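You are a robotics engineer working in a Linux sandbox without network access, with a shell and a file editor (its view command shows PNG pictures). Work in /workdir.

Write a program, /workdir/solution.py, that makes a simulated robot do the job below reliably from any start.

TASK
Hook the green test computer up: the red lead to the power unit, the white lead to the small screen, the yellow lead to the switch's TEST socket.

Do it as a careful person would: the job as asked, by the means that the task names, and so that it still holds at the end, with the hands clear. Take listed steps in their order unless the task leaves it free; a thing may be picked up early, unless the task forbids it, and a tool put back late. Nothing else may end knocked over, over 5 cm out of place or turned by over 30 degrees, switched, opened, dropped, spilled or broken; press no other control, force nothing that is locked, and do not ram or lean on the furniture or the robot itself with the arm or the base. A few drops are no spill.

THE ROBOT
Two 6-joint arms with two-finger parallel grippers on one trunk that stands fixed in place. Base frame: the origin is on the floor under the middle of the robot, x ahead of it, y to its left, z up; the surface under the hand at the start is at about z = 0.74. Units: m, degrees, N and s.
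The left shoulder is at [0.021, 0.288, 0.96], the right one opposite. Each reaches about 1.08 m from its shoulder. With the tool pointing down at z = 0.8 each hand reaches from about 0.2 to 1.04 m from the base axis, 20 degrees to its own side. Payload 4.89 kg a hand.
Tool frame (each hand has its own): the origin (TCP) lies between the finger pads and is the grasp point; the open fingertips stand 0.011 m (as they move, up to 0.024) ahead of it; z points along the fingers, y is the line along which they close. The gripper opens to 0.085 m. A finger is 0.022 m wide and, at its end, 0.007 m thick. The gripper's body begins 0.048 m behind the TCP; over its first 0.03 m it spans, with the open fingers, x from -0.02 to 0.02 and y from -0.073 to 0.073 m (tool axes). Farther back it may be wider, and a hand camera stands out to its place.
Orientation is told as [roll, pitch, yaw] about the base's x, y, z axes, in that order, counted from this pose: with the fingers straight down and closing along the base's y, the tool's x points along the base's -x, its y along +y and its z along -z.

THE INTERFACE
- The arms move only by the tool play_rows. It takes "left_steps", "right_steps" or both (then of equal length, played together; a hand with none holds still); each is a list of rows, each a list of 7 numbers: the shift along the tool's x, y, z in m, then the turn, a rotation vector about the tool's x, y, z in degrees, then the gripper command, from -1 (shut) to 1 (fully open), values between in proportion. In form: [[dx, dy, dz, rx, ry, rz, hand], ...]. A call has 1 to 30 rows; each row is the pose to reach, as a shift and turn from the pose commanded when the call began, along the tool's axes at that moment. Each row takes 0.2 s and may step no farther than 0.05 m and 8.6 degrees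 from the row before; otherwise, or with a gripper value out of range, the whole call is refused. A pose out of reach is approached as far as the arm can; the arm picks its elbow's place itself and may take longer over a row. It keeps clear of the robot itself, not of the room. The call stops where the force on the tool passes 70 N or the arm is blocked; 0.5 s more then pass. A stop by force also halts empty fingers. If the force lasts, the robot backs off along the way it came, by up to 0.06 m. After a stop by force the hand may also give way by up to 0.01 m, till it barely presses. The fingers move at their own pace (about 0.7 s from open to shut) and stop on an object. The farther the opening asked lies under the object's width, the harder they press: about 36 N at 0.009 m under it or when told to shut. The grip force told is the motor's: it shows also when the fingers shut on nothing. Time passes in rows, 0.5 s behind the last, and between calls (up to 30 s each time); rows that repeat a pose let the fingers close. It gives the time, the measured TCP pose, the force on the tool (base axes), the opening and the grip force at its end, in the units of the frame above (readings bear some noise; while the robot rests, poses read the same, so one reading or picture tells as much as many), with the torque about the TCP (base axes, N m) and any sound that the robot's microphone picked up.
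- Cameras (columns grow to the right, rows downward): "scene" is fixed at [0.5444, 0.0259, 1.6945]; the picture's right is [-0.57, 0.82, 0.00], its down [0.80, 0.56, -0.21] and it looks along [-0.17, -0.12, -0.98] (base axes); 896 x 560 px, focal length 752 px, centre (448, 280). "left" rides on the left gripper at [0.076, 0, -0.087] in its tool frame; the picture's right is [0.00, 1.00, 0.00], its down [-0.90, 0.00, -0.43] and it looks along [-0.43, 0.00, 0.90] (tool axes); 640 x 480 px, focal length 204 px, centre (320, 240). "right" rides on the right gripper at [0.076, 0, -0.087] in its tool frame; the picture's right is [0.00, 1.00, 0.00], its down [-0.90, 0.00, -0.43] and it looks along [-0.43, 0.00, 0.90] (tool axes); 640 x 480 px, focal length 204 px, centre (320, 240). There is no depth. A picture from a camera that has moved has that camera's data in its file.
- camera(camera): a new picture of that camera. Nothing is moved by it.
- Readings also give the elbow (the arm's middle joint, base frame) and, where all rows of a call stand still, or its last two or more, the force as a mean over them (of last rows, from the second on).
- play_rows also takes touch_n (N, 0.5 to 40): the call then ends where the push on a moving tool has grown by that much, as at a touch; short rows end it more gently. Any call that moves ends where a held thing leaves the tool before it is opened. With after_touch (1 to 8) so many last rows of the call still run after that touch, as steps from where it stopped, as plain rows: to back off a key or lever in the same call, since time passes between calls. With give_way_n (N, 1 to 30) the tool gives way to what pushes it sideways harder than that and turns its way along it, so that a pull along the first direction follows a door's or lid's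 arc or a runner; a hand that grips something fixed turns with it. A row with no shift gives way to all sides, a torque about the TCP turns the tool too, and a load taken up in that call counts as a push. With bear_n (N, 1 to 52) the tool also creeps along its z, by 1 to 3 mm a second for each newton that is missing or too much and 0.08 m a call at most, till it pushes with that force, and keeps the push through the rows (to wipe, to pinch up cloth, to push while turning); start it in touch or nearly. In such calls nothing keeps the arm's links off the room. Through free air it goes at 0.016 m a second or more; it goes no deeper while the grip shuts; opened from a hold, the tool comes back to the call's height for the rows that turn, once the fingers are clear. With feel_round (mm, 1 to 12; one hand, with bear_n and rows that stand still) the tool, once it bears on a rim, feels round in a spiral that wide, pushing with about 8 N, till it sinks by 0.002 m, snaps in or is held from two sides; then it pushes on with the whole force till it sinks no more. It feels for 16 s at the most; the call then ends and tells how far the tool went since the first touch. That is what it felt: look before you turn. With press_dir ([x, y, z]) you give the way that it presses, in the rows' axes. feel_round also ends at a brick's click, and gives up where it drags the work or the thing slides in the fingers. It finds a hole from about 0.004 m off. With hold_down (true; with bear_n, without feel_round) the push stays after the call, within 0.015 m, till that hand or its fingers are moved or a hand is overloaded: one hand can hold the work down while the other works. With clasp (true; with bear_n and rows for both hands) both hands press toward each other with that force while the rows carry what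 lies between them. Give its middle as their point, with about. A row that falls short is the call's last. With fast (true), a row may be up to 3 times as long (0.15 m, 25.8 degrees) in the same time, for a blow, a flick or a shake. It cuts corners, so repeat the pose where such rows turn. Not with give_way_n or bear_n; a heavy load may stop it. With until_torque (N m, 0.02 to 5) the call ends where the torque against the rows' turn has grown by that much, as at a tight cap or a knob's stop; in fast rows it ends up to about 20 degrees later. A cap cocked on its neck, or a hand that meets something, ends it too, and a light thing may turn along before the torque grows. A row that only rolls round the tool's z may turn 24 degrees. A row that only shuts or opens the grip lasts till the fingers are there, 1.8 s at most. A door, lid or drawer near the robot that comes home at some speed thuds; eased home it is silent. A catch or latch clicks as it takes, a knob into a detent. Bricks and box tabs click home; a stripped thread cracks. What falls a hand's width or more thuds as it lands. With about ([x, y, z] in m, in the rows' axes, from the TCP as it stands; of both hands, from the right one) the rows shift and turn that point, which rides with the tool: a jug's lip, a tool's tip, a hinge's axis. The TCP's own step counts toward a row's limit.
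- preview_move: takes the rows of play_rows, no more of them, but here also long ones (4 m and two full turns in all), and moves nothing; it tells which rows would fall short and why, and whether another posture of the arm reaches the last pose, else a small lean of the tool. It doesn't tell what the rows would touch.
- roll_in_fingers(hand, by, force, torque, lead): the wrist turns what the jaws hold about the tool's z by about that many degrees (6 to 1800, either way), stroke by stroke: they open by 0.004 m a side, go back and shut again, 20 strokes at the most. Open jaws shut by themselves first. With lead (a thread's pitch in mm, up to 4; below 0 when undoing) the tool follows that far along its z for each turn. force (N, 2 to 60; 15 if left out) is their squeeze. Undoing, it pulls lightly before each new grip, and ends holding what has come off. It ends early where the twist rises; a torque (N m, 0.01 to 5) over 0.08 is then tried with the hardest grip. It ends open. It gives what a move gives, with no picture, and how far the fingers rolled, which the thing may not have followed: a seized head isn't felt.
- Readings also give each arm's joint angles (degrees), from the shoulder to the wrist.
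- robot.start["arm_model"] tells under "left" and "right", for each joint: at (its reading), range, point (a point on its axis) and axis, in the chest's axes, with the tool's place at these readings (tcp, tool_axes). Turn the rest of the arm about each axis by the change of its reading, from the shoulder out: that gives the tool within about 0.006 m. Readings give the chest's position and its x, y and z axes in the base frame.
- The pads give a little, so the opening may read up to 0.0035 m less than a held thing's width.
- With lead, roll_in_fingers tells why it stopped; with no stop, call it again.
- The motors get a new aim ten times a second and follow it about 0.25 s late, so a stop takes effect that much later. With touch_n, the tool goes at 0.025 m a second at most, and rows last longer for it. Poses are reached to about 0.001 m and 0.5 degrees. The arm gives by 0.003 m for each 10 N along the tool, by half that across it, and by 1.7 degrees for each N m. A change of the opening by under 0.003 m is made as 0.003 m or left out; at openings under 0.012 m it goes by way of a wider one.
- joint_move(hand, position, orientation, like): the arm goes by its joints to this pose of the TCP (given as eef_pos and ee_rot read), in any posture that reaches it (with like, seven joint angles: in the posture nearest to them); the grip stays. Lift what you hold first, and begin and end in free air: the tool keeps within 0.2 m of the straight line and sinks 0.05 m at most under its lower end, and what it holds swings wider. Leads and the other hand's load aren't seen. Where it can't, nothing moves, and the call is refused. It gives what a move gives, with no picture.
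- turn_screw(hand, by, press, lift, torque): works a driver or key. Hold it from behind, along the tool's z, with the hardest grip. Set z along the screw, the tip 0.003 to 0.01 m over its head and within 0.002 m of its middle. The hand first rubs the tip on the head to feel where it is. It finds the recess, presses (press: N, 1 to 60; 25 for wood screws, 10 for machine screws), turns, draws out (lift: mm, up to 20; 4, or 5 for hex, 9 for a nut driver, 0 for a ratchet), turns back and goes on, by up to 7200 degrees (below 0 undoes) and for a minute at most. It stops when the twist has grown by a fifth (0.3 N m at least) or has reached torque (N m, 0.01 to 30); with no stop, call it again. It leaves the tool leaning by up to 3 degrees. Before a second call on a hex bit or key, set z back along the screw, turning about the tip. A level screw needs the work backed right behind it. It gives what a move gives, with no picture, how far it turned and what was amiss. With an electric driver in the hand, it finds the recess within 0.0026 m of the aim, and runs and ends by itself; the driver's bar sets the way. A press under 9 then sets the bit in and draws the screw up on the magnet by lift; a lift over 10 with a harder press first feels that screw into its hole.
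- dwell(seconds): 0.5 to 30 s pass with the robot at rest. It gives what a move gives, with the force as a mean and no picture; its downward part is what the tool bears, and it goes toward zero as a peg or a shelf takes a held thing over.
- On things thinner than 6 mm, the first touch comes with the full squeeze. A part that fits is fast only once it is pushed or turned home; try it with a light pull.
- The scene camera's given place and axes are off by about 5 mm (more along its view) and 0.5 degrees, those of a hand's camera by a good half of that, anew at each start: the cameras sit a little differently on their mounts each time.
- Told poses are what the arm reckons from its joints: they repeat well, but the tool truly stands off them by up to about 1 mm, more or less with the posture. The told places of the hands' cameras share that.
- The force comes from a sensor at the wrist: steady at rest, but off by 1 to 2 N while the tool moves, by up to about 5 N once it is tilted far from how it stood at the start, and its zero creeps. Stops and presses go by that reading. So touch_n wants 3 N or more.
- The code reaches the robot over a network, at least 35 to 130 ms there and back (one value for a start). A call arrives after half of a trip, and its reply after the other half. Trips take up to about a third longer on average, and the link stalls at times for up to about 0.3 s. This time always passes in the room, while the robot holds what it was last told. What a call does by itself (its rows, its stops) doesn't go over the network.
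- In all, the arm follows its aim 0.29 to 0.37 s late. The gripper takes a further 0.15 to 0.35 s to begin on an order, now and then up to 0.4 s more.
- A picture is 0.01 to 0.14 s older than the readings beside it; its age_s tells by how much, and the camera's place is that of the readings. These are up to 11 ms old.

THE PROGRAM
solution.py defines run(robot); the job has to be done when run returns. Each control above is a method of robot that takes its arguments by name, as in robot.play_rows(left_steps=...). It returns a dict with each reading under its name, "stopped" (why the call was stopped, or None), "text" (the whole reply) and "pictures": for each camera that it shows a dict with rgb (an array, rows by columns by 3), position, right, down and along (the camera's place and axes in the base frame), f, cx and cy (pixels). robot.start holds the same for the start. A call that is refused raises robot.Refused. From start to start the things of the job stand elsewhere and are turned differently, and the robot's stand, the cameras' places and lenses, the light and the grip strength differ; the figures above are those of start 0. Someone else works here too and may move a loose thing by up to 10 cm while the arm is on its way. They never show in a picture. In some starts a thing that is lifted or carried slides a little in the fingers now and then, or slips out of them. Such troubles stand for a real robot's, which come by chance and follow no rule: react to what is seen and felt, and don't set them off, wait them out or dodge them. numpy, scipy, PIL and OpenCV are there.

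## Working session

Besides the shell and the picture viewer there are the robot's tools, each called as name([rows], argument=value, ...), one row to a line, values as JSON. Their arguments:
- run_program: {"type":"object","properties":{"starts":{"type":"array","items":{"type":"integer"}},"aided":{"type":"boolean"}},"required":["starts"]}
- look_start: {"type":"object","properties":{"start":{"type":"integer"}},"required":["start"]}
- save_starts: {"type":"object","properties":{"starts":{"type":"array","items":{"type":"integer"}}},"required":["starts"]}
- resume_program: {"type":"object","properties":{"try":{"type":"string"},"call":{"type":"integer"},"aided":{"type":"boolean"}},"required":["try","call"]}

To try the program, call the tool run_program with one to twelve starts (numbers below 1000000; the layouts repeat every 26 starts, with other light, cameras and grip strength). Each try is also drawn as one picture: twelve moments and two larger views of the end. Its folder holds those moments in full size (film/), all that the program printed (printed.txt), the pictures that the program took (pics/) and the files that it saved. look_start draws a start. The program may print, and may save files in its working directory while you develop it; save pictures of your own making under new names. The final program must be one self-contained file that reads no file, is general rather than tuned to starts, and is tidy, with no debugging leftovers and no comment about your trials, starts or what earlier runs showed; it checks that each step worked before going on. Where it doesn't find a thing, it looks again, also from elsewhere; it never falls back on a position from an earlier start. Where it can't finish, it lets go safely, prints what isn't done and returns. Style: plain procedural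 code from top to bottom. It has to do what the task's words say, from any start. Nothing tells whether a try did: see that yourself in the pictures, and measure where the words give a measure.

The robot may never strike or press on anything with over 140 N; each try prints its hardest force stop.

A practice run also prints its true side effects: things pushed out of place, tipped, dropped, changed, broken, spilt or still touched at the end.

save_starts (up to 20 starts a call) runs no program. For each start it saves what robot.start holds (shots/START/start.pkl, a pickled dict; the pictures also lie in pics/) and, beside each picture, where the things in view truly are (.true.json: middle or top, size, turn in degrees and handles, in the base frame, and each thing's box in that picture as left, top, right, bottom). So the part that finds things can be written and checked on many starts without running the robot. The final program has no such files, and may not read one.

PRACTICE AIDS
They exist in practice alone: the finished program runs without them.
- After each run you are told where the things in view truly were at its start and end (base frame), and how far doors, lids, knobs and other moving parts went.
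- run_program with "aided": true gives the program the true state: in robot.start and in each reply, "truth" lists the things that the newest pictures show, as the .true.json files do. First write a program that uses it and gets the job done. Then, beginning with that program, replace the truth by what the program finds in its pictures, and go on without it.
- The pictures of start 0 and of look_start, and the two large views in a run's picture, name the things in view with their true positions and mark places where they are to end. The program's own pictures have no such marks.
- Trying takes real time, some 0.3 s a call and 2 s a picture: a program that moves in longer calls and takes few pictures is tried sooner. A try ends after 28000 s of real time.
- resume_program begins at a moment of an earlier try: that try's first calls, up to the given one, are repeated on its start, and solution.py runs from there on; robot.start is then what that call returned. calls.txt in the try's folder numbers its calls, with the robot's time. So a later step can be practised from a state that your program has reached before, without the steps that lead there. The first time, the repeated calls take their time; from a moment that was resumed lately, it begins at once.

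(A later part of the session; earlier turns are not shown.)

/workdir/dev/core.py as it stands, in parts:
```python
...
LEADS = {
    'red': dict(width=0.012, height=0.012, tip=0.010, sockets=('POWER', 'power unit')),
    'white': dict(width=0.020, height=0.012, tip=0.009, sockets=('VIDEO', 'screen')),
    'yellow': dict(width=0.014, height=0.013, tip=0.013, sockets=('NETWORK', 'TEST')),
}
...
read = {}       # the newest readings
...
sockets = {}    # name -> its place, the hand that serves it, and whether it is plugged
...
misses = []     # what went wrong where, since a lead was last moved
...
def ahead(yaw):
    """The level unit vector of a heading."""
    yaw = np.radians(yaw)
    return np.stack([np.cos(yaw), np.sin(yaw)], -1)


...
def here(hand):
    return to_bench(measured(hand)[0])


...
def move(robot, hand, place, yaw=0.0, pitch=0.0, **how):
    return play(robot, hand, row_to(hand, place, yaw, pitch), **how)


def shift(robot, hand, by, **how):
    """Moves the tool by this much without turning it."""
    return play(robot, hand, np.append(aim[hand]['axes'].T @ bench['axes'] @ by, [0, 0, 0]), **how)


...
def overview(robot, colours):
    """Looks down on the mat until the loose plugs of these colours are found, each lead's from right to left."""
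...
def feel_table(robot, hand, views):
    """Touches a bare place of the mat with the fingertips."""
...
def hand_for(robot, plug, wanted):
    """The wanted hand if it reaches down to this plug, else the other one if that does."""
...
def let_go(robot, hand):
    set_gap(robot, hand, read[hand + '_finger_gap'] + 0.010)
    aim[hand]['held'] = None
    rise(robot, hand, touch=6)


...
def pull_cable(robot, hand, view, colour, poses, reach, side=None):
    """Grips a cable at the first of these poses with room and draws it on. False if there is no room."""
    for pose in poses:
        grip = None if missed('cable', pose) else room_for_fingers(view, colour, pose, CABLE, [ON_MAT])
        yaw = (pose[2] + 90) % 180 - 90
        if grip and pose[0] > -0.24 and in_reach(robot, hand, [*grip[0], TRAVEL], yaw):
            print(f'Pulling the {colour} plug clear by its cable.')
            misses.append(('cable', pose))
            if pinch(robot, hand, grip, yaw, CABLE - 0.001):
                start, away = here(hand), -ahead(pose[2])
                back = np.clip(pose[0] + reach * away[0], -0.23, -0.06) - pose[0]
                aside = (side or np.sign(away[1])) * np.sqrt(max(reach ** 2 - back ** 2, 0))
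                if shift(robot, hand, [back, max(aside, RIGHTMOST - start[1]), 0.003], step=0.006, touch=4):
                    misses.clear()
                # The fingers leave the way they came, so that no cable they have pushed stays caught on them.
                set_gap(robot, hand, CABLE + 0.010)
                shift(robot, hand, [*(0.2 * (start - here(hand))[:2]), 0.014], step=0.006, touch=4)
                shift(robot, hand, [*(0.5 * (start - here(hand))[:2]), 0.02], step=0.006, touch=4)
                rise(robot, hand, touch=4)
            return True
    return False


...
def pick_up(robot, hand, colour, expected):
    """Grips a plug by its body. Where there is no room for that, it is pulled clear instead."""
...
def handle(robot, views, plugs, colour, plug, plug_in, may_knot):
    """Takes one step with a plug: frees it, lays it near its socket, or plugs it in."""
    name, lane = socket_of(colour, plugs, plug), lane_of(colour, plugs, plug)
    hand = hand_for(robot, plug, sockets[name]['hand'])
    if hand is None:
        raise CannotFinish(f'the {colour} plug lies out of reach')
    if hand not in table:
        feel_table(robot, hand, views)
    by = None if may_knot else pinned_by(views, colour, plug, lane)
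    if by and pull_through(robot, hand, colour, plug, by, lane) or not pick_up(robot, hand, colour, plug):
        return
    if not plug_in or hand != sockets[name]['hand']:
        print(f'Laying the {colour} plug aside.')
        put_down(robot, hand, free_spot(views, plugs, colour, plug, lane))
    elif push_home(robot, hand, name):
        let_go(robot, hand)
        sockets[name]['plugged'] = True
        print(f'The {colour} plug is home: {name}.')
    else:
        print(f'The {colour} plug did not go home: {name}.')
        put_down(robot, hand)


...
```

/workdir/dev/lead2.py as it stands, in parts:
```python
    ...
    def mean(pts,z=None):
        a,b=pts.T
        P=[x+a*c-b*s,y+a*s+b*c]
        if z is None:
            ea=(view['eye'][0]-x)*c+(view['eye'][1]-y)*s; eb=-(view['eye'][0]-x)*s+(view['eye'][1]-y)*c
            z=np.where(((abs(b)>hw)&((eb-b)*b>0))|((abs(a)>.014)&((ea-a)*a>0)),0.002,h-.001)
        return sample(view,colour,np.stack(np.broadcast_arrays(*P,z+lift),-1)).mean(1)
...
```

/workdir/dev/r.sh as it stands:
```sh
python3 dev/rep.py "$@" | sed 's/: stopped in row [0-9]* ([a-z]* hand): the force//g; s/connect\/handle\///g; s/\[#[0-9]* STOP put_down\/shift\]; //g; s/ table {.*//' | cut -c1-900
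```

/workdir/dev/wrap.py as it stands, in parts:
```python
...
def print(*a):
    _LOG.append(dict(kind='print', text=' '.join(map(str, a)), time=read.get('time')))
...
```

run_program(starts=[104,105,106,107,108,109,110,111,112,113,114,115])

```text
start 104: the program ran to its end; ended at 524 s after 376 calls; force stops 0; side effects: none; picture: runs/016_start104/film.png
truly, at the start (base frame, m): red lead middle [0.446, 0.004, 0.743]; red plug middle [0.519, 0.073, 0.746], turned -75.0 degrees; red plug middle [0.539, -0.025, 0.746], turned -77.0 degrees; white lead middle [0.421, -0.122, 0.743]; white plug middle [0.525, 0.028, 0.746], turned -85.0 degrees; white plug middle [0.535, -0.26, 0.746], turned -89.0 degrees; yellow lead middle [0.456, -0.117, 0.743]; yellow plug middle [0.533, -0.073, 0.746], turned -89.0 degrees; yellow plug middle [0.534, -0.159, 0.746], turned -89.0 degrees; pencil middle [0.685, 0.255, 0.744], turned 8.0 degrees; red tray middle [0.47, 0.285, 0.753], turned -90.0 degrees; parts bin middle [0.69, 0.4, 0.802], turned -90.0 degrees; yellow clamp bar middle [0.36, 0.35, 0.745], turned -88.0 degrees; used adapter board middle [0.745, 0.415, 0.748], turned -104.0 degrees; battery unit case middle [0.465, 0.46, 0.765], turned -90.0 degrees; used adapter board middle [0.86, 0.245, 0.744], turned -142.0 degrees
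truly, at the end (base frame, m): red lead middle [0.47, 0.04, 0.767]; red plug middle [0.555, 0.09, 0.776], turned -90.0 degrees; red plug middle [0.555, -0.01, 0.776], turned -90.0 degrees; white lead middle [0.449, -0.205, 0.756]; white plug middle [0.554, -0.062, 0.776], turned -90.0 degrees; white plug middle [0.555, -0.35, 0.776], turned -90.0 degrees; yellow lead middle [0.48, -0.157, 0.77]; yellow plug middle [0.557, -0.114, 0.776], turned -90.0 degrees; yellow plug middle [0.557, -0.2, 0.776], turned -90.0 degrees; red tray middle [0.47, 0.285, 0.753], turned -90.0 degrees; parts bin middle [0.69, 0.4, 0.802], turned -90.0 degrees; pencil middle [0.685, 0.255, 0.744], turned 8.0 degrees
6 plugged; []

start 105: the program ran to its end; ended at 499 s after 346 calls; force stops 0; side effects: none; picture: runs/016_start105/film.png
truly, at the start (base frame, m): red lead middle [0.66, 0.052, 0.743]; red plug middle [0.739, 0.111, 0.746], turned -83.0 degrees; red plug middle [0.751, 0.012, 0.746], turned -83.0 degrees; white lead middle [0.637, -0.22, 0.743]; white plug middle [0.751, -0.08, 0.746], turned -92.0 degrees; white plug middle [0.74, -0.368, 0.746], turned -92.0 degrees; yellow lead middle [0.603, -0.063, 0.743]; yellow plug middle [0.687, -0.037, 0.746], turned -101.0 degrees; yellow plug middle [0.67, -0.121, 0.747], turned -102.0 degrees; yellow clamp bar middle [0.61, 0.35, 0.745], turned -88.0 degrees; red tray middle [0.72, 0.285, 0.753], turned -90.0 degrees; battery unit case middle [0.715, 0.46, 0.765], turned -90.0 degrees; blue battery middle [0.612, 0.505, 0.749], turned -2.0 degrees
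truly, at the end (base frame, m): red lead middle [0.721, 0.04, 0.766]; red plug middle [0.805, 0.09, 0.776], turned -90.0 degrees; red plug middle [0.806, -0.01, 0.776], turned -90.0 degrees; white lead middle [0.699, -0.205, 0.755]; white plug middle [0.805, -0.062, 0.776], turned -90.0 degrees; white plug middle [0.805, -0.35, 0.776], turned -90.0 degrees; yellow lead middle [0.73, -0.157, 0.77]; yellow plug middle [0.807, -0.114, 0.776], turned -90.0 degrees; yellow plug middle [0.807, -0.2, 0.776], turned -90.0 degrees; yellow clamp bar middle [0.61, 0.35, 0.745], turned -88.0 degrees; battery unit case middle [0.715, 0.46, 0.765], turned -90.0 degrees; red tray middle [0.72, 0.285, 0.753], turned -90.0 degrees
6 plugged; []

start 106: the program ran to its end; ended at 428 s after 299 calls; force stops 0; side effects: none; picture: runs/016_start106/film.png
truly, at the start (base frame, m): red lead middle [0.693, -0.07, 0.749]; red plug middle [0.754, 0.007, 0.746], turned -69.0 degrees; red plug middle [0.79, -0.086, 0.746], turned -69.0 degrees; white lead middle [0.552, -0.113, 0.737]; white plug middle [0.696, -0.006, 0.746], turned -107.0 degrees; white plug middle [0.614, -0.282, 0.746], turned -106.0 degrees; yellow lead middle [0.666, -0.224, 0.743]; yellow plug middle [0.753, -0.206, 0.746], turned -107.0 degrees; yellow plug middle [0.728, -0.288, 0.746], turned -107.0 degrees; yellow clamp bar middle [0.61, 0.3, 0.745], turned -88.0 degrees; red tray middle [0.72, 0.235, 0.753], turned -90.0 degrees; battery unit case middle [0.715, 0.41, 0.765], turned -90.0 degrees; blue battery middle [0.612, 0.455, 0.749], turned -2.0 degrees
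truly, at the end (base frame, m): red lead middle [0.721, -0.009, 0.773]; red plug middle [0.805, 0.04, 0.776], turned -90.0 degrees; red plug middle [0.806, -0.06, 0.776], turned -90.0 degrees; white lead middle [0.699, -0.255, 0.754]; white plug middle [0.805, -0.112, 0.776], turned -90.0 degrees; white plug middle [0.805, -0.4, 0.775], turned -90.0 degrees; yellow lead middle [0.73, -0.207, 0.768]; yellow plug middle [0.807, -0.164, 0.776], turned -90.0 degrees; yellow plug middle [0.807, -0.25, 0.775], turned -90.0 degrees; yellow clamp bar middle [0.61, 0.3, 0.745], turned -88.0 degrees; blue battery middle [0.612, 0.455, 0.749], turned -2.0 degrees; battery unit case middle [0.715, 0.41, 0.765], turned -90.0 degrees; red tray middle [0.72, 0.235, 0.753], turned -90.0 degrees
6 plugged; []

start 107: the program ran to its end; ended at 508 s after 352 calls; force stops 0; side effects: none; picture: runs/016_start107/film.png
truly, at the start (base frame, m): red lead middle [0.657, 0.005, 0.743]; red plug middle [0.738, 0.063, 0.746], turned -85.0 degrees; red plug middle [0.746, -0.037, 0.746], turned -85.0 degrees; white lead middle [0.524, -0.061, 0.741]; white plug middle [0.676, 0.036, 0.746], turned -111.0 degrees; white plug middle [0.573, -0.234, 0.746], turned -111.0 degrees; yellow lead middle [0.634, -0.158, 0.743]; yellow plug middle [0.69, -0.09, 0.746], turned -68.0 degrees; yellow plug middle [0.722, -0.17, 0.746], turned -68.0 degrees; red tray middle [0.67, 0.285, 0.753], turned -90.0 degrees; yellow clamp bar middle [0.56, 0.35, 0.745], turned -88.0 degrees; pencil middle [0.885, 0.255, 0.744], turned 8.0 degrees; battery unit case middle [0.665, 0.46, 0.765], turned -90.0 degrees
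truly, at the end (base frame, m): red lead middle [0.671, 0.041, 0.767]; red plug middle [0.756, 0.09, 0.776], turned -90.0 degrees; red plug middle [0.756, -0.01, 0.776], turned -91.0 degrees; white lead middle [0.649, -0.205, 0.755]; white plug middle [0.755, -0.062, 0.776], turned -90.0 degrees; white plug middle [0.754, -0.35, 0.776], turned -90.0 degrees; yellow lead middle [0.68, -0.157, 0.77]; yellow plug middle [0.757, -0.114, 0.776], turned -90.0 degrees; yellow plug middle [0.757, -0.2, 0.776], turned -90.0 degrees; yellow clamp bar middle [0.56, 0.35, 0.745], turned -88.0 degrees; red tray middle [0.67, 0.285, 0.753], turned -90.0 degrees
6 plugged; []

start 108: the program ran to its end; ended at 460 s after 328 calls; force stops 0; side effects: none; picture: runs/016_start108/film.png
truly, at the start (base frame, m): red lead middle [0.447, -0.039, 0.743]; red plug middle [0.524, 0.022, 0.746], turned -82.0 degrees; red plug middle [0.538, -0.077, 0.746], turned -82.0 degrees; white lead middle [0.311, -0.047, 0.739]; white plug middle [0.462, 0.051, 0.746], turned -110.0 degrees; white plug middle [0.362, -0.219, 0.746], turned -110.0 degrees; yellow lead middle [0.453, -0.225, 0.743]; yellow plug middle [0.525, -0.174, 0.746], turned -84.0 degrees; yellow plug middle [0.534, -0.259, 0.746], turned -84.0 degrees; red tray middle [0.47, 0.285, 0.753], turned -90.0 degrees; pencil middle [0.685, 0.255, 0.744], turned 8.0 degrees; parts bin middle [0.69, 0.4, 0.802], turned -90.0 degrees; yellow clamp bar middle [0.36, 0.35, 0.745], turned -88.0 degrees
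truly, at the end (base frame, m): red lead middle [0.471, 0.041, 0.766]; red plug middle [0.556, 0.09, 0.776], turned -90.0 degrees; red plug middle [0.556, -0.01, 0.776], turned -90.0 degrees; white lead middle [0.449, -0.206, 0.755]; white plug middle [0.555, -0.062, 0.776], turned -90.0 degrees; white plug middle [0.555, -0.35, 0.775], turned -90.0 degrees; yellow lead middle [0.48, -0.157, 0.77]; yellow plug middle [0.557, -0.114, 0.776], turned -90.0 degrees; yellow plug middle [0.557, -0.2, 0.776], turned -90.0 degrees; red tray middle [0.47, 0.285, 0.753], turned -90.0 degrees; parts bin middle [0.69, 0.4, 0.802], turned -90.0 degrees; pencil middle [0.685, 0.255, 0.744], turned 8.0 degrees
6 plugged; []

start 109: the program ran to its end; ended at 428 s after 294 calls; force stops 0; side effects: none; picture: runs/016_start109/film.png
truly, at the start (base frame, m): red lead middle [0.721, -0.022, 0.749]; red plug middle [0.774, 0.061, 0.746], turned -64.0 degrees; red plug middle [0.818, -0.029, 0.746], turned -64.0 degrees; white lead middle [0.666, -0.195, 0.743]; white plug middle [0.762, -0.043, 0.746], turned -86.0 degrees; white plug middle [0.784, -0.33, 0.746], turned -86.0 degrees; yellow lead middle [0.715, -0.128, 0.743]; yellow plug middle [0.799, -0.101, 0.746], turned -101.0 degrees; yellow plug middle [0.783, -0.185, 0.746], turned -101.0 degrees; yellow clamp bar middle [0.66, 0.35, 0.745], turned -88.0 degrees; red tray middle [0.77, 0.285, 0.753], turned -90.0 degrees
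truly, at the end (base frame, m): red lead middle [0.772, 0.038, 0.774]; red plug middle [0.855, 0.09, 0.776], turned -90.0 degrees; red plug middle [0.856, -0.01, 0.776], turned -90.0 degrees; white lead middle [0.749, -0.205, 0.755]; white plug middle [0.855, -0.062, 0.776], turned -90.0 degrees; white plug middle [0.855, -0.35, 0.776], turned -90.0 degrees; yellow lead middle [0.78, -0.157, 0.77]; yellow plug middle [0.856, -0.114, 0.776], turned -90.0 degrees; yellow plug middle [0.857, -0.2, 0.776], turned -90.0 degrees; yellow clamp bar middle [0.66, 0.35, 0.745], turned -88.0 degrees; battery unit case middle [0.765, 0.46, 0.765], turned -90.0 degrees; red tray middle [0.77, 0.285, 0.753], turned -90.0 degrees
6 plugged; []

start 110: the program ran to its end; ended at 417 s after 284 calls; force stops 0; side effects: none; picture: runs/016_start110/film.png
truly, at the start (base frame, m): red lead middle [0.607, 0.056, 0.743]; red plug middle [0.706, 0.063, 0.746], turned -116.0 degrees; red plug middle [0.661, -0.027, 0.746], turned -116.0 degrees; white lead middle [0.553, -0.193, 0.743]; white plug middle [0.684, -0.07, 0.746], turned -100.0 degrees; white plug middle [0.635, -0.353, 0.746], turned -100.0 degrees; yellow lead middle [0.649, -0.151, 0.743]; yellow plug middle [0.737, -0.145, 0.746], turned -115.0 degrees; yellow plug middle [0.7, -0.223, 0.746], turned -115.0 degrees; yellow clamp bar middle [0.56, 0.35, 0.745], turned -88.0 degrees; red tray middle [0.67, 0.285, 0.753], turned -90.0 degrees; battery unit case middle [0.665, 0.46, 0.765], turned -90.0 degrees; blue battery middle [0.562, 0.505, 0.749], turned -2.0 degrees; pencil middle [0.885, 0.255, 0.744], turned 8.0 degrees
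truly, at the end (base frame, m): red lead middle [0.67, 0.041, 0.767]; red plug middle [0.756, 0.09, 0.776], turned -90.0 degrees; red plug middle [0.754, -0.01, 0.776], turned -90.0 degrees; white lead middle [0.649, -0.205, 0.755]; white plug middle [0.755, -0.062, 0.776], turned -90.0 degrees; white plug middle [0.755, -0.35, 0.776], turned -90.0 degrees; yellow lead middle [0.68, -0.157, 0.769]; yellow plug middle [0.756, -0.114, 0.776], turned -90.0 degrees; yellow plug middle [0.757, -0.2, 0.776], turned -90.0 degrees; yellow clamp bar middle [0.56, 0.35, 0.745], turned -88.0 degrees; blue battery middle [0.562, 0.505, 0.749], turned -2.0 degrees; battery unit case middle [0.665, 0.46, 0.765], turned -90.0 degrees; red tray middle [0.67, 0.285, 0.753], turned -90.0 degrees
6 plugged; []

start 111: the program ran to its end; ended at 406 s after 275 calls; force stops 0; side effects: none; picture: runs/016_start111/film.png
truly, at the start (base frame, m): red lead middle [0.726, -0.05, 0.743]; red plug middle [0.79, 0.026, 0.746], turned -70.0 degrees; red plug middle [0.824, -0.068, 0.746], turned -70.0 degrees; white lead middle [0.611, -0.251, 0.74]; white plug middle [0.67, -0.081, 0.746], turned -73.0 degrees; white plug middle [0.757, -0.356, 0.746], turned -72.0 degrees; yellow lead middle [0.754, -0.258, 0.743]; yellow plug middle [0.837, -0.226, 0.746], turned -98.0 degrees; yellow plug middle [0.825, -0.312, 0.746], turned -98.0 degrees; yellow clamp bar middle [0.66, 0.3, 0.745], turned -88.0 degrees; red tray middle [0.77, 0.235, 0.753], turned -90.0 degrees
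truly, at the end (base frame, m): red lead middle [0.77, -0.01, 0.767]; red plug middle [0.855, 0.04, 0.776], turned -90.0 degrees; red plug middle [0.856, -0.06, 0.776], turned -90.0 degrees; white lead middle [0.749, -0.256, 0.756]; white plug middle [0.855, -0.112, 0.776], turned -90.0 degrees; white plug middle [0.855, -0.4, 0.776], turned -90.0 degrees; yellow lead middle [0.779, -0.207, 0.769]; yellow plug middle [0.856, -0.164, 0.776], turned -90.0 degrees; yellow plug middle [0.856, -0.25, 0.776], turned -90.0 degrees; yellow clamp bar middle [0.66, 0.3, 0.745], turned -88.0 degrees; battery unit case middle [0.765, 0.41, 0.765], turned -90.0 degrees; red tray middle [0.77, 0.235, 0.753], turned -90.0 degrees
6 plugged; []

start 112: the program ran to its end; ended at 445 s after 306 calls; force stops 0; side effects: none; picture: runs/016_start112/film.png
truly, at the start (base frame, m): red lead middle [0.737, 0.08, 0.743]; red plug middle [0.833, 0.097, 0.746], turned -110.0 degrees; red plug middle [0.799, 0.002, 0.746], turned -112.0 degrees; white lead middle [0.649, -0.149, 0.743]; white plug middle [0.725, 0.013, 0.746], turned -79.0 degrees; white plug middle [0.785, -0.268, 0.746], turned -78.0 degrees; yellow lead middle [0.739, -0.136, 0.743]; yellow plug middle [0.828, -0.136, 0.746], turned -119.0 degrees; yellow plug middle [0.786, -0.211, 0.746], turned -119.0 degrees; yellow clamp bar middle [0.66, 0.35, 0.745], turned -88.0 degrees; red tray middle [0.77, 0.285, 0.753], turned -90.0 degrees; blue battery middle [0.662, 0.505, 0.749], turned -2.0 degrees; battery unit case middle [0.765, 0.46, 0.765], turned -90.0 degrees
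truly, at the end (base frame, m): red lead middle [0.77, 0.04, 0.766]; red plug middle [0.856, 0.09, 0.776], turned -90.0 degrees; red plug middle [0.854, -0.01, 0.776], turned -90.0 degrees; white lead middle [0.749, -0.205, 0.755]; white plug middle [0.855, -0.062, 0.776], turned -90.0 degrees; white plug middle [0.855, -0.35, 0.776], turned -90.0 degrees; yellow lead middle [0.78, -0.157, 0.769]; yellow plug middle [0.857, -0.114, 0.776], turned -90.0 degrees; yellow plug middle [0.856, -0.2, 0.776], turned -90.0 degrees; yellow clamp bar middle [0.66, 0.35, 0.745], turned -88.0 degrees; battery unit case middle [0.765, 0.46, 0.765], turned -90.0 degrees; red tray middle [0.77, 0.285, 0.753], turned -90.0 degrees
6 plugged; []

start 113: the program ran to its end; ended at 421 s after 301 calls; force stops 0; side effects: none; picture: runs/016_start113/film.png
truly, at the start (base frame, m): red lead middle [0.637, 0.054, 0.743]; red plug middle [0.735, 0.049, 0.746], turned -123.0 degrees; red plug middle [0.68, -0.035, 0.746], turned -123.0 degrees; white lead middle [0.645, -0.266, 0.743]; white plug middle [0.763, -0.131, 0.746], turned -94.0 degrees; white plug middle [0.743, -0.418, 0.746], turned -94.0 degrees; yellow lead middle [0.705, -0.186, 0.743]; yellow plug middle [0.793, -0.19, 0.746], turned -121.0 degrees; yellow plug middle [0.749, -0.263, 0.746], turned -121.0 degrees; yellow clamp bar middle [0.61, 0.3, 0.745], turned -88.0 degrees; red tray middle [0.72, 0.235, 0.753], turned -90.0 degrees; battery unit case middle [0.715, 0.41, 0.765], turned -90.0 degrees; blue battery middle [0.612, 0.455, 0.749], turned -2.0 degrees
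truly, at the end (base frame, m): red lead middle [0.721, -0.01, 0.767]; red plug middle [0.806, 0.04, 0.776], turned -90.0 degrees; red plug middle [0.806, -0.06, 0.776], turned -90.0 degrees; white lead middle [0.699, -0.255, 0.755]; white plug middle [0.805, -0.112, 0.776], turned -90.0 degrees; white plug middle [0.805, -0.4, 0.776], turned -90.0 degrees; yellow lead middle [0.73, -0.207, 0.77]; yellow plug middle [0.807, -0.164, 0.776], turned -90.0 degrees; yellow plug middle [0.807, -0.25, 0.776], turned -90.0 degrees; yellow clamp bar middle [0.61, 0.3, 0.745], turned -88.0 degrees; battery unit case middle [0.715, 0.41, 0.765], turned -90.0 degrees; red tray middle [0.72, 0.235, 0.753], turned -90.0 degrees
6 plugged; []

start 114: the program ran to its end; ended at 461 s after 323 calls; force stops 0; side effects: none; picture: runs/016_start114/film.png
truly, at the start (base frame, m): red lead middle [0.631, 0.008, 0.744]; red plug middle [0.683, 0.097, 0.746], turned -60.0 degrees; red plug middle [0.734, -0.013, 0.746], turned -74.0 degrees; white lead middle [0.594, -0.027, 0.742]; white plug middle [0.755, 0.024, 0.746], turned -129.0 degrees; white plug middle [0.605, -0.219, 0.746], turned -135.0 degrees; yellow lead middle [0.71, -0.154, 0.743]; yellow plug middle [0.798, -0.144, 0.746], turned -112.0 degrees; yellow plug middle [0.765, -0.224, 0.746], turned -112.0 degrees; red tray middle [0.72, 0.285, 0.753], turned -90.0 degrees; yellow clamp bar middle [0.61, 0.35, 0.745], turned -88.0 degrees; battery unit case middle [0.715, 0.46, 0.765], turned -90.0 degrees; blue battery middle [0.612, 0.505, 0.749], turned -2.0 degrees
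truly, at the end (base frame, m): red lead middle [0.72, 0.04, 0.767]; red plug middle [0.804, 0.09, 0.776], turned -90.0 degrees; red plug middle [0.806, -0.01, 0.776], turned -90.0 degrees; white lead middle [0.699, -0.205, 0.755]; white plug middle [0.804, -0.062, 0.776], turned -90.0 degrees; white plug middle [0.805, -0.35, 0.776], turned -90.0 degrees; yellow lead middle [0.73, -0.157, 0.769]; yellow plug middle [0.807, -0.114, 0.776], turned -90.0 degrees; yellow plug middle [0.807, -0.2, 0.776], turned -90.0 degrees; yellow clamp bar middle [0.61, 0.35, 0.745], turned -88.0 degrees; battery unit case middle [0.715, 0.46, 0.765], turned -90.0 degrees; red tray middle [0.72, 0.285, 0.753], turned -90.0 degrees
6 plugged; []

start 115: the program ran to its end; ended at 504 s after 325 calls; force stops 0; side effects: none; picture: runs/016_start115/film.png
truly, at the start (base frame, m): red lead middle [0.722, 0.007, 0.743]; red plug middle [0.787, 0.081, 0.746], turned -70.0 degrees; red plug middle [0.819, -0.013, 0.746], turned -71.0 degrees; white lead middle [0.705, -0.076, 0.743]; white plug middle [0.839, 0.032, 0.746], turned -105.0 degrees; white plug middle [0.783, -0.248, 0.746], turned -111.0 degrees; yellow lead middle [0.752, -0.149, 0.743]; yellow plug middle [0.815, -0.087, 0.746], turned -75.0 degrees; yellow plug middle [0.838, -0.17, 0.746], turned -75.0 degrees; yellow clamp bar middle [0.66, 0.35, 0.745], turned -88.0 degrees; red tray middle [0.77, 0.285, 0.753], turned -90.0 degrees
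truly, at the end (base frame, m): red lead middle [0.771, 0.04, 0.767]; red plug middle [0.856, 0.09, 0.776], turned -90.0 degrees; red plug middle [0.856, -0.01, 0.776], turned -90.0 degrees; white lead middle [0.749, -0.205, 0.754]; white plug middle [0.855, -0.062, 0.775], turned -90.0 degrees; white plug middle [0.855, -0.35, 0.776], turned -90.0 degrees; yellow lead middle [0.78, -0.157, 0.768]; yellow plug middle [0.857, -0.114, 0.776], turned -90.0 degrees; yellow plug middle [0.857, -0.2, 0.776], turned -90.0 degrees; yellow clamp bar middle [0.66, 0.35, 0.745], turned -88.0 degrees; battery unit case middle [0.765, 0.46, 0.765], turned -90.0 degrees; red tray middle [0.77, 0.285, 0.753], turned -90.0 degrees
6 plugged; []
```

run_program(starts=[116,117,118,119,120,121,122,123,124,125,126,128])

```text
start 116: the program ran to its end; ended at 388 s after 275 calls; force stops 0; side effects: none; picture: runs/017_start116/film.png
truly, at the start (base frame, m): red lead middle [0.65, -0.029, 0.743]; red plug middle [0.705, 0.053, 0.746], turned -64.0 degrees; red plug middle [0.749, -0.037, 0.746], turned -64.0 degrees; white lead middle [0.7, -0.227, 0.743]; white plug middle [0.806, -0.082, 0.746], turned -87.0 degrees; white plug middle [0.813, -0.368, 0.746], turned -90.0 degrees; yellow lead middle [0.711, -0.179, 0.743]; yellow plug middle [0.792, -0.139, 0.746], turned -92.0 degrees; yellow plug middle [0.785, -0.224, 0.746], turned -92.0 degrees; yellow clamp bar middle [0.66, 0.35, 0.745], turned -88.0 degrees; red tray middle [0.77, 0.285, 0.753], turned -90.0 degrees
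truly, at the end (base frame, m): red lead middle [0.77, 0.04, 0.767]; red plug middle [0.855, 0.09, 0.776], turned -90.0 degrees; red plug middle [0.855, -0.01, 0.776], turned -90.0 degrees; white lead middle [0.749, -0.205, 0.755]; white plug middle [0.855, -0.062, 0.776], turned -90.0 degrees; white plug middle [0.855, -0.35, 0.776], turned -90.0 degrees; yellow lead middle [0.78, -0.157, 0.77]; yellow plug middle [0.857, -0.114, 0.776], turned -90.0 degrees; yellow plug middle [0.857, -0.2, 0.776], turned -90.0 degrees; yellow clamp bar middle [0.66, 0.35, 0.745], turned -88.0 degrees; blue battery middle [0.662, 0.505, 0.749], turned -2.0 degrees; battery unit case middle [0.765, 0.46, 0.765], turned -90.0 degrees; red tray middle [0.77, 0.285, 0.753], turned -90.0 degrees
6 plugged; []

start 117: the program ran to its end; ended at 397 s after 285 calls; force stops 0; side effects: none; picture: runs/017_start117/film.png
truly, at the start (base frame, m): red lead middle [0.71, 0.057, 0.743]; red plug middle [0.798, 0.101, 0.746], turned -93.0 degrees; red plug middle [0.792, 0.002, 0.746], turned -93.0 degrees; white lead middle [0.64, -0.151, 0.742]; white plug middle [0.79, -0.051, 0.746], turned -109.0 degrees; white plug middle [0.695, -0.323, 0.746], turned -109.0 degrees; yellow lead middle [0.701, -0.165, 0.743]; yellow plug middle [0.787, -0.144, 0.746], turned -105.0 degrees; yellow plug middle [0.764, -0.227, 0.746], turned -105.0 degrees; yellow clamp bar middle [0.66, 0.35, 0.745], turned -88.0 degrees; red tray middle [0.77, 0.285, 0.753], turned -90.0 degrees; battery unit case middle [0.765, 0.46, 0.765], turned -90.0 degrees; blue battery middle [0.662, 0.505, 0.749], turned -2.0 degrees
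truly, at the end (base frame, m): red lead middle [0.77, 0.04, 0.767]; red plug middle [0.856, 0.09, 0.776], turned -90.0 degrees; red plug middle [0.855, -0.01, 0.776], turned -90.0 degrees; white lead middle [0.748, -0.205, 0.755]; white plug middle [0.854, -0.062, 0.776], turned -90.0 degrees; white plug middle [0.855, -0.35, 0.776], turned -90.0 degrees; yellow lead middle [0.78, -0.157, 0.77]; yellow plug middle [0.857, -0.114, 0.776], turned -90.0 degrees; yellow plug middle [0.857, -0.2, 0.776], turned -90.0 degrees; yellow clamp bar middle [0.66, 0.35, 0.745], turned -88.0 degrees; battery unit case middle [0.765, 0.46, 0.765], turned -90.0 degrees; red tray middle [0.77, 0.285, 0.753], turned -90.0 degrees
6 plugged; []

start 118: the program ran to its end; ended at 424 s after 300 calls; force stops 0; side effects: none; picture: runs/017_start118/film.png
truly, at the start (base frame, m): red lead middle [0.646, -0.045, 0.743]; red plug middle [0.739, -0.012, 0.746], turned -101.0 degrees; red plug middle [0.72, -0.111, 0.746], turned -101.0 degrees; white lead middle [0.621, -0.321, 0.743]; white plug middle [0.722, -0.172, 0.746], turned -87.0 degrees; white plug middle [0.736, -0.46, 0.746], turned -87.0 degrees; yellow lead middle [0.675, -0.267, 0.743]; yellow plug middle [0.749, -0.218, 0.746], turned -86.0 degrees; yellow plug middle [0.755, -0.304, 0.746], turned -86.0 degrees; yellow clamp bar middle [0.61, 0.25, 0.745], turned -88.0 degrees; red tray middle [0.72, 0.185, 0.753], turned -90.0 degrees; battery unit case middle [0.715, 0.36, 0.765], turned -90.0 degrees
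truly, at the end (base frame, m): red lead middle [0.72, -0.06, 0.767]; red plug middle [0.804, -0.01, 0.776], turned -90.0 degrees; red plug middle [0.805, -0.11, 0.776], turned -90.0 degrees; white lead middle [0.699, -0.305, 0.756]; white plug middle [0.805, -0.162, 0.776], turned -90.0 degrees; white plug middle [0.805, -0.45, 0.776], turned -90.0 degrees; yellow lead middle [0.73, -0.257, 0.769]; yellow plug middle [0.807, -0.214, 0.776], turned -90.0 degrees; yellow plug middle [0.807, -0.3, 0.776], turned -90.0 degrees; blue battery middle [0.612, 0.405, 0.749], turned -2.0 degrees; yellow clamp bar middle [0.61, 0.25, 0.745], turned -88.0 degrees; battery unit case middle [0.715, 0.36, 0.765], turned -90.0 degrees; red tray middle [0.72, 0.185, 0.753], turned -90.0 degrees
6 plugged; []

start 119: the program ran to its end; ended at 509 s after 339 calls; force stops 0; side effects: none; picture: runs/017_start119/film.png
truly, at the start (base frame, m): red lead middle [0.668, -0.018, 0.744]; red plug middle [0.76, 0.018, 0.746], turned -99.0 degrees; red plug middle [0.745, -0.081, 0.746], turned -99.0 degrees; white lead middle [0.701, -0.161, 0.743]; white plug middle [0.815, -0.022, 0.746], turned -92.0 degrees; white plug middle [0.803, -0.309, 0.746], turned -92.0 degrees; yellow lead middle [0.72, -0.1, 0.743]; yellow plug middle [0.805, -0.077, 0.746], turned -104.0 degrees; yellow plug middle [0.784, -0.16, 0.746], turned -104.0 degrees; yellow clamp bar middle [0.66, 0.3, 0.745], turned -88.0 degrees; red tray middle [0.77, 0.235, 0.753], turned -90.0 degrees; blue battery middle [0.662, 0.455, 0.749], turned -2.0 degrees; battery unit case middle [0.765, 0.41, 0.765], turned -90.0 degrees
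truly, at the end (base frame, m): red lead middle [0.77, -0.01, 0.769]; red plug middle [0.855, 0.04, 0.776], turned -90.0 degrees; red plug middle [0.856, -0.06, 0.776], turned -90.0 degrees; white lead middle [0.749, -0.255, 0.755]; white plug middle [0.855, -0.112, 0.776], turned -90.0 degrees; white plug middle [0.855, -0.4, 0.776], turned -90.0 degrees; yellow lead middle [0.78, -0.207, 0.77]; yellow plug middle [0.857, -0.164, 0.776], turned -90.0 degrees; yellow plug middle [0.857, -0.25, 0.776], turned -90.0 degrees; yellow clamp bar middle [0.66, 0.3, 0.745], turned -88.0 degrees; battery unit case middle [0.765, 0.41, 0.765], turned -90.0 degrees; red tray middle [0.77, 0.235, 0.753], turned -90.0 degrees
6 plugged; []

start 120: the program ran to its end; ended at 446 s after 298 calls; force stops 0; side effects: none; picture: runs/017_start120/film.png
truly, at the start (base frame, m): red lead middle [0.683, 0.071, 0.743]; red plug middle [0.779, 0.093, 0.746], turned -107.0 degrees; red plug middle [0.75, -0.002, 0.746], turned -107.0 degrees; white lead middle [0.719, -0.124, 0.743]; white plug middle [0.821, 0.027, 0.746], turned -85.0 degrees; white plug middle [0.834, -0.26, 0.746], turned -87.0 degrees; yellow lead middle [0.695, -0.181, 0.745]; yellow plug middle [0.773, -0.137, 0.746], turned -89.0 degrees; yellow plug middle [0.773, -0.223, 0.747], turned -90.0 degrees; yellow clamp bar middle [0.66, 0.35, 0.745], turned -88.0 degrees; red tray middle [0.77, 0.285, 0.753], turned -90.0 degrees; battery unit case middle [0.765, 0.46, 0.765], turned -90.0 degrees; blue battery middle [0.662, 0.505, 0.749], turned -2.0 degrees
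truly, at the end (base frame, m): red lead middle [0.77, 0.04, 0.767]; red plug middle [0.854, 0.09, 0.776], turned -90.0 degrees; red plug middle [0.855, -0.01, 0.776], turned -90.0 degrees; white lead middle [0.76, -0.21, 0.759]; white plug middle [0.855, -0.062, 0.776], turned -90.0 degrees; white plug middle [0.855, -0.35, 0.776], turned -90.0 degrees; yellow lead middle [0.781, -0.157, 0.765]; yellow plug middle [0.857, -0.114, 0.776], turned -90.0 degrees; yellow plug middle [0.857, -0.2, 0.776], turned -90.0 degrees; yellow clamp bar middle [0.66, 0.35, 0.745], turned -88.0 degrees; battery unit case middle [0.765, 0.46, 0.765], turned -90.0 degrees; red tray middle [0.77, 0.285, 0.753], turned -90.0 degrees
6 plugged; []

start 121: the program ran to its end; ended at 603 s after 419 calls; force stops 0; side effects: none; picture: runs/017_start121/film.png
truly, at the start (base frame, m): red lead middle [0.729, -0.018, 0.743]; red plug middle [0.783, 0.064, 0.746], turned -64.0 degrees; red plug middle [0.827, -0.026, 0.746], turned -64.0 degrees; white lead middle [0.773, -0.312, 0.743]; white plug middle [0.853, -0.15, 0.746], turned -79.0 degrees; white plug middle [0.907, -0.433, 0.746], turned -79.0 degrees; yellow lead middle [0.707, -0.102, 0.744]; yellow plug middle [0.766, -0.036, 0.747], turned -71.0 degrees; yellow plug middle [0.794, -0.118, 0.746], turned -71.0 degrees; red tray middle [0.77, 0.285, 0.753], turned -90.0 degrees; yellow clamp bar middle [0.66, 0.35, 0.745], turned -88.0 degrees; battery unit case middle [0.765, 0.46, 0.765], turned -90.0 degrees; blue battery middle [0.662, 0.505, 0.749], turned -2.0 degrees; pencil middle [0.985, 0.255, 0.744], turned 8.0 degrees
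truly, at the end (base frame, m): red lead middle [0.771, 0.04, 0.767]; red plug middle [0.855, 0.09, 0.776], turned -90.0 degrees; red plug middle [0.855, -0.01, 0.776], turned -90.0 degrees; white lead middle [0.757, -0.216, 0.759]; white plug middle [0.854, -0.062, 0.776], turned -90.0 degrees; white plug middle [0.854, -0.35, 0.776], turned -89.0 degrees; yellow lead middle [0.78, -0.157, 0.767]; yellow plug middle [0.857, -0.114, 0.776], turned -90.0 degrees; yellow plug middle [0.857, -0.2, 0.776], turned -90.0 degrees; yellow clamp bar middle [0.66, 0.35, 0.745], turned -88.0 degrees; battery unit case middle [0.765, 0.46, 0.765], turned -90.0 degrees; red tray middle [0.77, 0.285, 0.753], turned -90.0 degrees
6 plugged; []

start 122: the program ran to its end; ended at 417 s after 288 calls; force stops 0; side effects: none; picture: runs/017_start122/film.png
truly, at the start (base frame, m): red lead middle [0.556, -0.057, 0.743]; red plug middle [0.654, -0.046, 0.746], turned -113.0 degrees; red plug middle [0.614, -0.137, 0.746], turned -113.0 degrees; white lead middle [0.598, -0.321, 0.743]; white plug middle [0.684, -0.163, 0.746], turned -82.0 degrees; white plug middle [0.726, -0.448, 0.746], turned -82.0 degrees; yellow lead middle [0.624, -0.265, 0.743]; yellow plug middle [0.689, -0.205, 0.746], turned -77.0 degrees; yellow plug middle [0.709, -0.288, 0.746], turned -77.0 degrees; red tray middle [0.67, 0.185, 0.753], turned -90.0 degrees; yellow clamp bar middle [0.56, 0.25, 0.745], turned -88.0 degrees; battery unit case middle [0.665, 0.36, 0.765], turned -90.0 degrees
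truly, at the end (base frame, m): red lead middle [0.671, -0.06, 0.767]; red plug middle [0.756, -0.01, 0.776], turned -90.0 degrees; red plug middle [0.756, -0.11, 0.776], turned -90.0 degrees; white lead middle [0.649, -0.305, 0.755]; white plug middle [0.755, -0.162, 0.776], turned -90.0 degrees; white plug middle [0.754, -0.45, 0.776], turned -90.0 degrees; yellow lead middle [0.68, -0.257, 0.769]; yellow plug middle [0.757, -0.214, 0.776], turned -90.0 degrees; yellow plug middle [0.757, -0.3, 0.776], turned -90.0 degrees; yellow clamp bar middle [0.56, 0.25, 0.745], turned -88.0 degrees; battery unit case middle [0.665, 0.36, 0.765], turned -90.0 degrees; red tray middle [0.67, 0.185, 0.753], turned -90.0 degrees
6 plugged; []

start 123: the program ran to its end; ended at 398 s after 275 calls; force stops 0; side effects: none; picture: runs/017_start123/film.png
truly, at the start (base frame, m): red lead middle [0.681, -0.012, 0.743]; red plug middle [0.756, 0.052, 0.746], turned -80.0 degrees; red plug middle [0.773, -0.046, 0.746], turned -80.0 degrees; white lead middle [0.643, -0.221, 0.743]; white plug middle [0.773, -0.097, 0.746], turned -100.0 degrees; white plug middle [0.726, -0.381, 0.746], turned -99.0 degrees; yellow lead middle [0.718, -0.233, 0.743]; yellow plug middle [0.801, -0.204, 0.746], turned -100.0 degrees; yellow plug middle [0.786, -0.289, 0.746], turned -100.0 degrees; yellow clamp bar middle [0.66, 0.3, 0.745], turned -88.0 degrees; red tray middle [0.77, 0.235, 0.753], turned -90.0 degrees
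truly, at the end (base frame, m): red lead middle [0.771, -0.01, 0.767]; red plug middle [0.855, 0.04, 0.776], turned -90.0 degrees; red plug middle [0.856, -0.06, 0.776], turned -90.0 degrees; white lead middle [0.749, -0.255, 0.756]; white plug middle [0.855, -0.112, 0.776], turned -90.0 degrees; white plug middle [0.855, -0.4, 0.776], turned -90.0 degrees; yellow lead middle [0.78, -0.207, 0.77]; yellow plug middle [0.857, -0.164, 0.776], turned -90.0 degrees; yellow plug middle [0.856, -0.25, 0.776], turned -90.0 degrees; yellow clamp bar middle [0.66, 0.3, 0.745], turned -88.0 degrees; battery unit case middle [0.765, 0.41, 0.765], turned -90.0 degrees; red tray middle [0.77, 0.235, 0.753], turned -90.0 degrees
6 plugged; []

start 124: the program ran to its end; ended at 489 s after 345 calls; force stops 0; side effects: none; picture: runs/017_start124/film.png
truly, at the start (base frame, m): red lead middle [0.694, 0.03, 0.744]; red plug middle [0.774, 0.087, 0.746], turned -85.0 degrees; red plug middle [0.783, -0.013, 0.746], turned -85.0 degrees; white lead middle [0.689, -0.07, 0.743]; white plug middle [0.835, 0.036, 0.746], turned -107.0 degrees; white plug middle [0.75, -0.239, 0.746], turned -107.0 degrees; yellow lead middle [0.75, -0.17, 0.743]; yellow plug middle [0.804, -0.1, 0.746], turned -67.0 degrees; yellow plug middle [0.838, -0.18, 0.746], turned -67.0 degrees; yellow clamp bar middle [0.66, 0.35, 0.745], turned -88.0 degrees; red tray middle [0.77, 0.285, 0.753], turned -90.0 degrees; battery unit case middle [0.765, 0.46, 0.765], turned -90.0 degrees
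truly, at the end (base frame, m): red lead middle [0.77, 0.04, 0.766]; red plug middle [0.855, 0.09, 0.776], turned -90.0 degrees; red plug middle [0.855, -0.01, 0.776], turned -90.0 degrees; white lead middle [0.748, -0.206, 0.755]; white plug middle [0.855, -0.062, 0.776], turned -90.0 degrees; white plug middle [0.854, -0.35, 0.776], turned -90.0 degrees; yellow lead middle [0.78, -0.157, 0.77]; yellow plug middle [0.857, -0.114, 0.776], turned -90.0 degrees; yellow plug middle [0.857, -0.2, 0.776], turned -90.0 degrees; yellow clamp bar middle [0.66, 0.35, 0.745], turned -88.0 degrees; battery unit case middle [0.765, 0.46, 0.765], turned -90.0 degrees; red tray middle [0.77, 0.285, 0.753], turned -90.0 degrees
6 plugged; []

start 125: the program ran to its end; ended at 438 s after 304 calls; force stops 0; side effects: none; picture: runs/017_start125/film.png
truly, at the start (base frame, m): red lead middle [0.712, 0.081, 0.743]; red plug middle [0.806, 0.11, 0.746], turned -103.0 degrees; red plug middle [0.784, 0.012, 0.746], turned -103.0 degrees; white lead middle [0.66, -0.234, 0.743]; white plug middle [0.735, -0.07, 0.746], turned -78.0 degrees; white plug middle [0.796, -0.351, 0.746], turned -78.0 degrees; yellow lead middle [0.695, -0.189, 0.743]; yellow plug middle [0.75, -0.12, 0.746], turned -68.0 degrees; yellow plug middle [0.782, -0.2, 0.746], turned -68.0 degrees; yellow clamp bar middle [0.66, 0.35, 0.745], turned -88.0 degrees; red tray middle [0.77, 0.285, 0.753], turned -90.0 degrees
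truly, at the end (base frame, m): red lead middle [0.77, 0.04, 0.767]; red plug middle [0.855, 0.09, 0.776], turned -90.0 degrees; red plug middle [0.855, -0.01, 0.776], turned -90.0 degrees; white lead middle [0.749, -0.205, 0.754]; white plug middle [0.855, -0.062, 0.775], turned -90.0 degrees; white plug middle [0.854, -0.35, 0.776], turned -90.0 degrees; yellow lead middle [0.78, -0.157, 0.77]; yellow plug middle [0.856, -0.114, 0.776], turned -90.0 degrees; yellow plug middle [0.857, -0.2, 0.776], turned -90.0 degrees; yellow clamp bar middle [0.66, 0.35, 0.745], turned -88.0 degrees; battery unit case middle [0.765, 0.46, 0.765], turned -90.0 degrees; red tray middle [0.77, 0.285, 0.753], turned -90.0 degrees
6 plugged; []

start 126: the program ran to its end; ended at 426 s after 297 calls; force stops 0; side effects: none; picture: runs/017_start126/film.png
truly, at the start (base frame, m): red lead middle [0.686, 0.069, 0.743]; red plug middle [0.782, 0.093, 0.746], turned -106.0 degrees; red plug middle [0.754, -0.003, 0.746], turned -106.0 degrees; white lead middle [0.648, -0.226, 0.743]; white plug middle [0.706, -0.056, 0.746], turned -72.0 degrees; white plug middle [0.795, -0.33, 0.746], turned -72.0 degrees; yellow lead middle [0.692, -0.214, 0.743]; yellow plug middle [0.752, -0.148, 0.746], turned -72.0 degrees; yellow plug middle [0.779, -0.23, 0.746], turned -72.0 degrees; red tray middle [0.72, 0.285, 0.753], turned -90.0 degrees; yellow clamp bar middle [0.61, 0.35, 0.745], turned -88.0 degrees; battery unit case middle [0.715, 0.46, 0.765], turned -90.0 degrees
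truly, at the end (base frame, m): red lead middle [0.72, 0.04, 0.767]; red plug middle [0.804, 0.09, 0.776], turned -90.0 degrees; red plug middle [0.806, -0.01, 0.776], turned -90.0 degrees; white lead middle [0.699, -0.206, 0.755]; white plug middle [0.805, -0.062, 0.776], turned -90.0 degrees; white plug middle [0.805, -0.35, 0.776], turned -90.0 degrees; yellow lead middle [0.73, -0.157, 0.769]; yellow plug middle [0.807, -0.114, 0.776], turned -90.0 degrees; yellow plug middle [0.807, -0.2, 0.776], turned -90.0 degrees; yellow clamp bar middle [0.61, 0.35, 0.745], turned -88.0 degrees; battery unit case middle [0.715, 0.46, 0.765], turned -90.0 degrees; red tray middle [0.72, 0.285, 0.753], turned -90.0 degrees
6 plugged; []

start 128: the program ran to its end; ended at 510 s after 367 calls; force stops 0; side effects: none; picture: runs/017_start128/film.png
truly, at the start (base frame, m): red lead middle [0.458, -0.005, 0.744]; red plug middle [0.518, 0.074, 0.746], turned -67.0 degrees; red plug middle [0.556, -0.019, 0.746], turned -67.0 degrees; white lead middle [0.493, -0.054, 0.743]; white plug middle [0.648, 0.036, 0.746], turned -113.0 degrees; white plug middle [0.537, -0.229, 0.746], turned -113.0 degrees; yellow lead middle [0.562, -0.11, 0.743]; yellow plug middle [0.643, -0.074, 0.746], turned -95.0 degrees; yellow plug middle [0.636, -0.16, 0.746], turned -95.0 degrees; red tray middle [0.57, 0.285, 0.753], turned -90.0 degrees; pencil middle [0.785, 0.255, 0.744], turned 8.0 degrees; parts bin middle [0.79, 0.4, 0.802], turned -90.0 degrees; battery unit case middle [0.565, 0.46, 0.765], turned -90.0 degrees; yellow clamp bar middle [0.46, 0.35, 0.745], turned -88.0 degrees; used adapter board middle [0.845, 0.415, 0.748], turned -104.0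 degrees; used adapter board middle [0.878, 0.38, 0.748], turned -82.0 degrees
truly, at the end (base frame, m): red lead middle [0.571, 0.04, 0.767]; red plug middle [0.655, 0.09, 0.776], turned -90.0 degrees; red plug middle [0.656, -0.01, 0.776], turned -90.0 degrees; white lead middle [0.548, -0.205, 0.755]; white plug middle [0.655, -0.062, 0.776], turned -90.0 degrees; white plug middle [0.654, -0.35, 0.776], turned -90.0 degrees; yellow lead middle [0.579, -0.157, 0.77]; yellow plug middle [0.656, -0.114, 0.776], turned -90.0 degrees; yellow plug middle [0.656, -0.2, 0.776], turned -90.0 degrees; yellow clamp bar middle [0.46, 0.35, 0.745], turned -88.0 degrees; red tray middle [0.57, 0.285, 0.753], turned -90.0 degrees; parts bin middle [0.79, 0.4, 0.802], turned -90.0 degrees; pencil middle [0.785, 0.255, 0.744], turned 8.0 degrees
6 plugged; []
```

```bash
cd /workdir && sh dev/r.sh 16 | paste - - | sed 's/red> power unit/R/; s/red> POWER/R/; s/white> screen/W/; s/white> VIDEO/W/; s/yellow> NETWORK/Y/; s/yellow> TEST/Y/; s/Laying the /lay /g; s/ aside//g; s/Pulling the /pull /g; s/ clear//g'; cat > dev/r2.sh <<'E'
sh dev/r.sh "$@" | paste - - | sed 's/red> power unit/R/g; s/red> POWER/R/g; s/white> screen/W/g; s/white> VIDEO/W/g; s/yellow> NETWORK/Y/g; s/yellow> TEST/Y/g; s/Laying the /lay /g; s/ aside//g; s/Pulling the /pull /g; s/ clear//g'
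E
sed -i 's/ | cut -c1-900//' dev/r.sh; sh dev/r2.sh 17
```

```text
104 (L0) t=524 pics 56	    lay yellow; lay yellow; lay white; R; R; W; W; Y; Y
105 (L1) t=498 pics 53	    lay yellow; [#121 STOP pick_up/pinch/move]; lay yellow; R; R; W; W; Y; Y
106 (L2) t=428 pics 41	    lay white; R; R; W; W; Y; Y
107 (L3) t=508 pics 53	    lay yellow; lay white; R; R; W; W; Y; Y
108 (L4) t=460 pics 50	    lay white; R; R; W; W; Y; Y
109 (L5) t=428 pics 42	    lay yellow; R; R; W; W; Y; Y
110 (L6) t=417 pics 39	    R; R; W; W; Y; Y
111 (L7) t=406 pics 38	    R; R; W; W; Y; Y
112 (L8) t=445 pics 42	    lay white; R; R; W; W; Y; Y
113 (L9) t=421 pics 41	    R; R; W; W; pull yellow; Y; Y
114 (L10) t=461 pics 45	    R; R; W; pull white; W; pull yellow; Y; Y
115 (L11) t=504 pics 45	    lay yellow; lay white; R; R; W; W; Y; Y
116 (L12) t=388 pics 39	    R; R; W; W; Y; Y
117 (L13) t=396 pics 39	    R; R; W; W; Y; Y
118 (L14) t=424 pics 47	    R; R; W; W; Y; Y
119 (L15) t=509 pics 47	    R; R; lay yellow; lay yellow; W; pull white; W; Y; Y
120 (L16) t=446 pics 42	    [#72 STOP pick_up/pinch/move]; R; R; W; pull white; W; Y; Y
121 (L17) t=603 pics 63	    lay yellow; pull yellow; lay yellow; R; R; pull white; W; pull white; pull white; W; Y; Y
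122 (L18) t=417 pics 42	    lay yellow; R; R; W; W; Y; Y
123 (L19) t=398 pics 38	    R; R; W; W; Y; Y
124 (L20) t=489 pics 53	    lay yellow; R; R; W; pull white; W; Y; Y
125 (L21) t=438 pics 42	    lay yellow; R; R; W; W; Y; Y
126 (L22) t=426 pics 42	    R; R; pull white; W; W; Y; Y
128 (L24) t=510 pics 56	    lay yellow; lay yellow; R; R; W; pull white; W; Y; Y
```

```bash
cd /workdir && cp dev/core.py dev/core_v4.py && cat > dev/scramble.py <<'E'


# ======== development only: lay the leads out anew at random before the job
_hook_up = hook_up
def hook_up(robot):
    rng = np.random.default_rng(int(robot.start['pictures']['scene']['f'] * 1e4 + robot.start['right_eef_pos'][0] * 1e4) + SEED)
    R = dict(red=((0.02, 0.12), (-0.13, -0.04), 33), white=((-0.19, -0.03), (-0.14, -0.04), 22), yellow=((-0.17, -0.01), (-0.13, -0.04), 33))
    for colour in rng.permutation(list(LEADS)):
        ys = sorted(sockets[n]['place'][1] for n in LEADS[colour]['sockets']); half = (ys[1] - ys[0]) / 2
        cy, cx, rot = rng.uniform(*R[colour][0]), rng.uniform(*R[colour][1]), rng.uniform(-1, 1) * R[colour][2]
        T = [np.clip(np.array([cx, cy]) + s * half * ahead(rot + 90), [-0.19, -0.32], [-0.033 - 0.0004 * abs(rot), 0.19]) for s in (-1, 1)]
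        order = None; done = tries = 0
        while done < 2 and tries < 4:
            tries += 1
            views, plugs = overview(robot, [colour])
            if len(plugs[colour]) < 2: break
            order = order or ((0, 1) if np.mean([p[1] for p in plugs[colour]]) > cy else (1, 0))
            i = order[done]; plug = plugs[colour][i]
            hand = hand_for(robot, plug, 'right')
            if hand is None: break
            if hand not in table: feel_table(robot, hand, views)
            if not pick_up(robot, hand, colour, plug): continue
            z = here(hand)[2]
            shift(robot, hand, [0, 0, 0.06 - z], step=0.012, touch=8)
            move(robot, hand, [*T[i], 0.06], rot, step=0.01, touch=6)
            shift(robot, hand, [0, 0, z + 0.004 - here(hand)[2]], step=0.005, touch=3)
            let_go(robot, hand); done += 1
    misses.clear(); print('SCRAMBLED')
    _hook_up(robot)
E
cat > dev/sbuild.sh <<'E'
(cat dev/core.py; echo "SEED = $1"; cat dev/scramble.py dev/wrap.py) > solution.py; python3 -c "import ast;ast.parse(open('solution.py').read())"
E
sh dev/sbuild.sh 1
```

```text
(no output)
```

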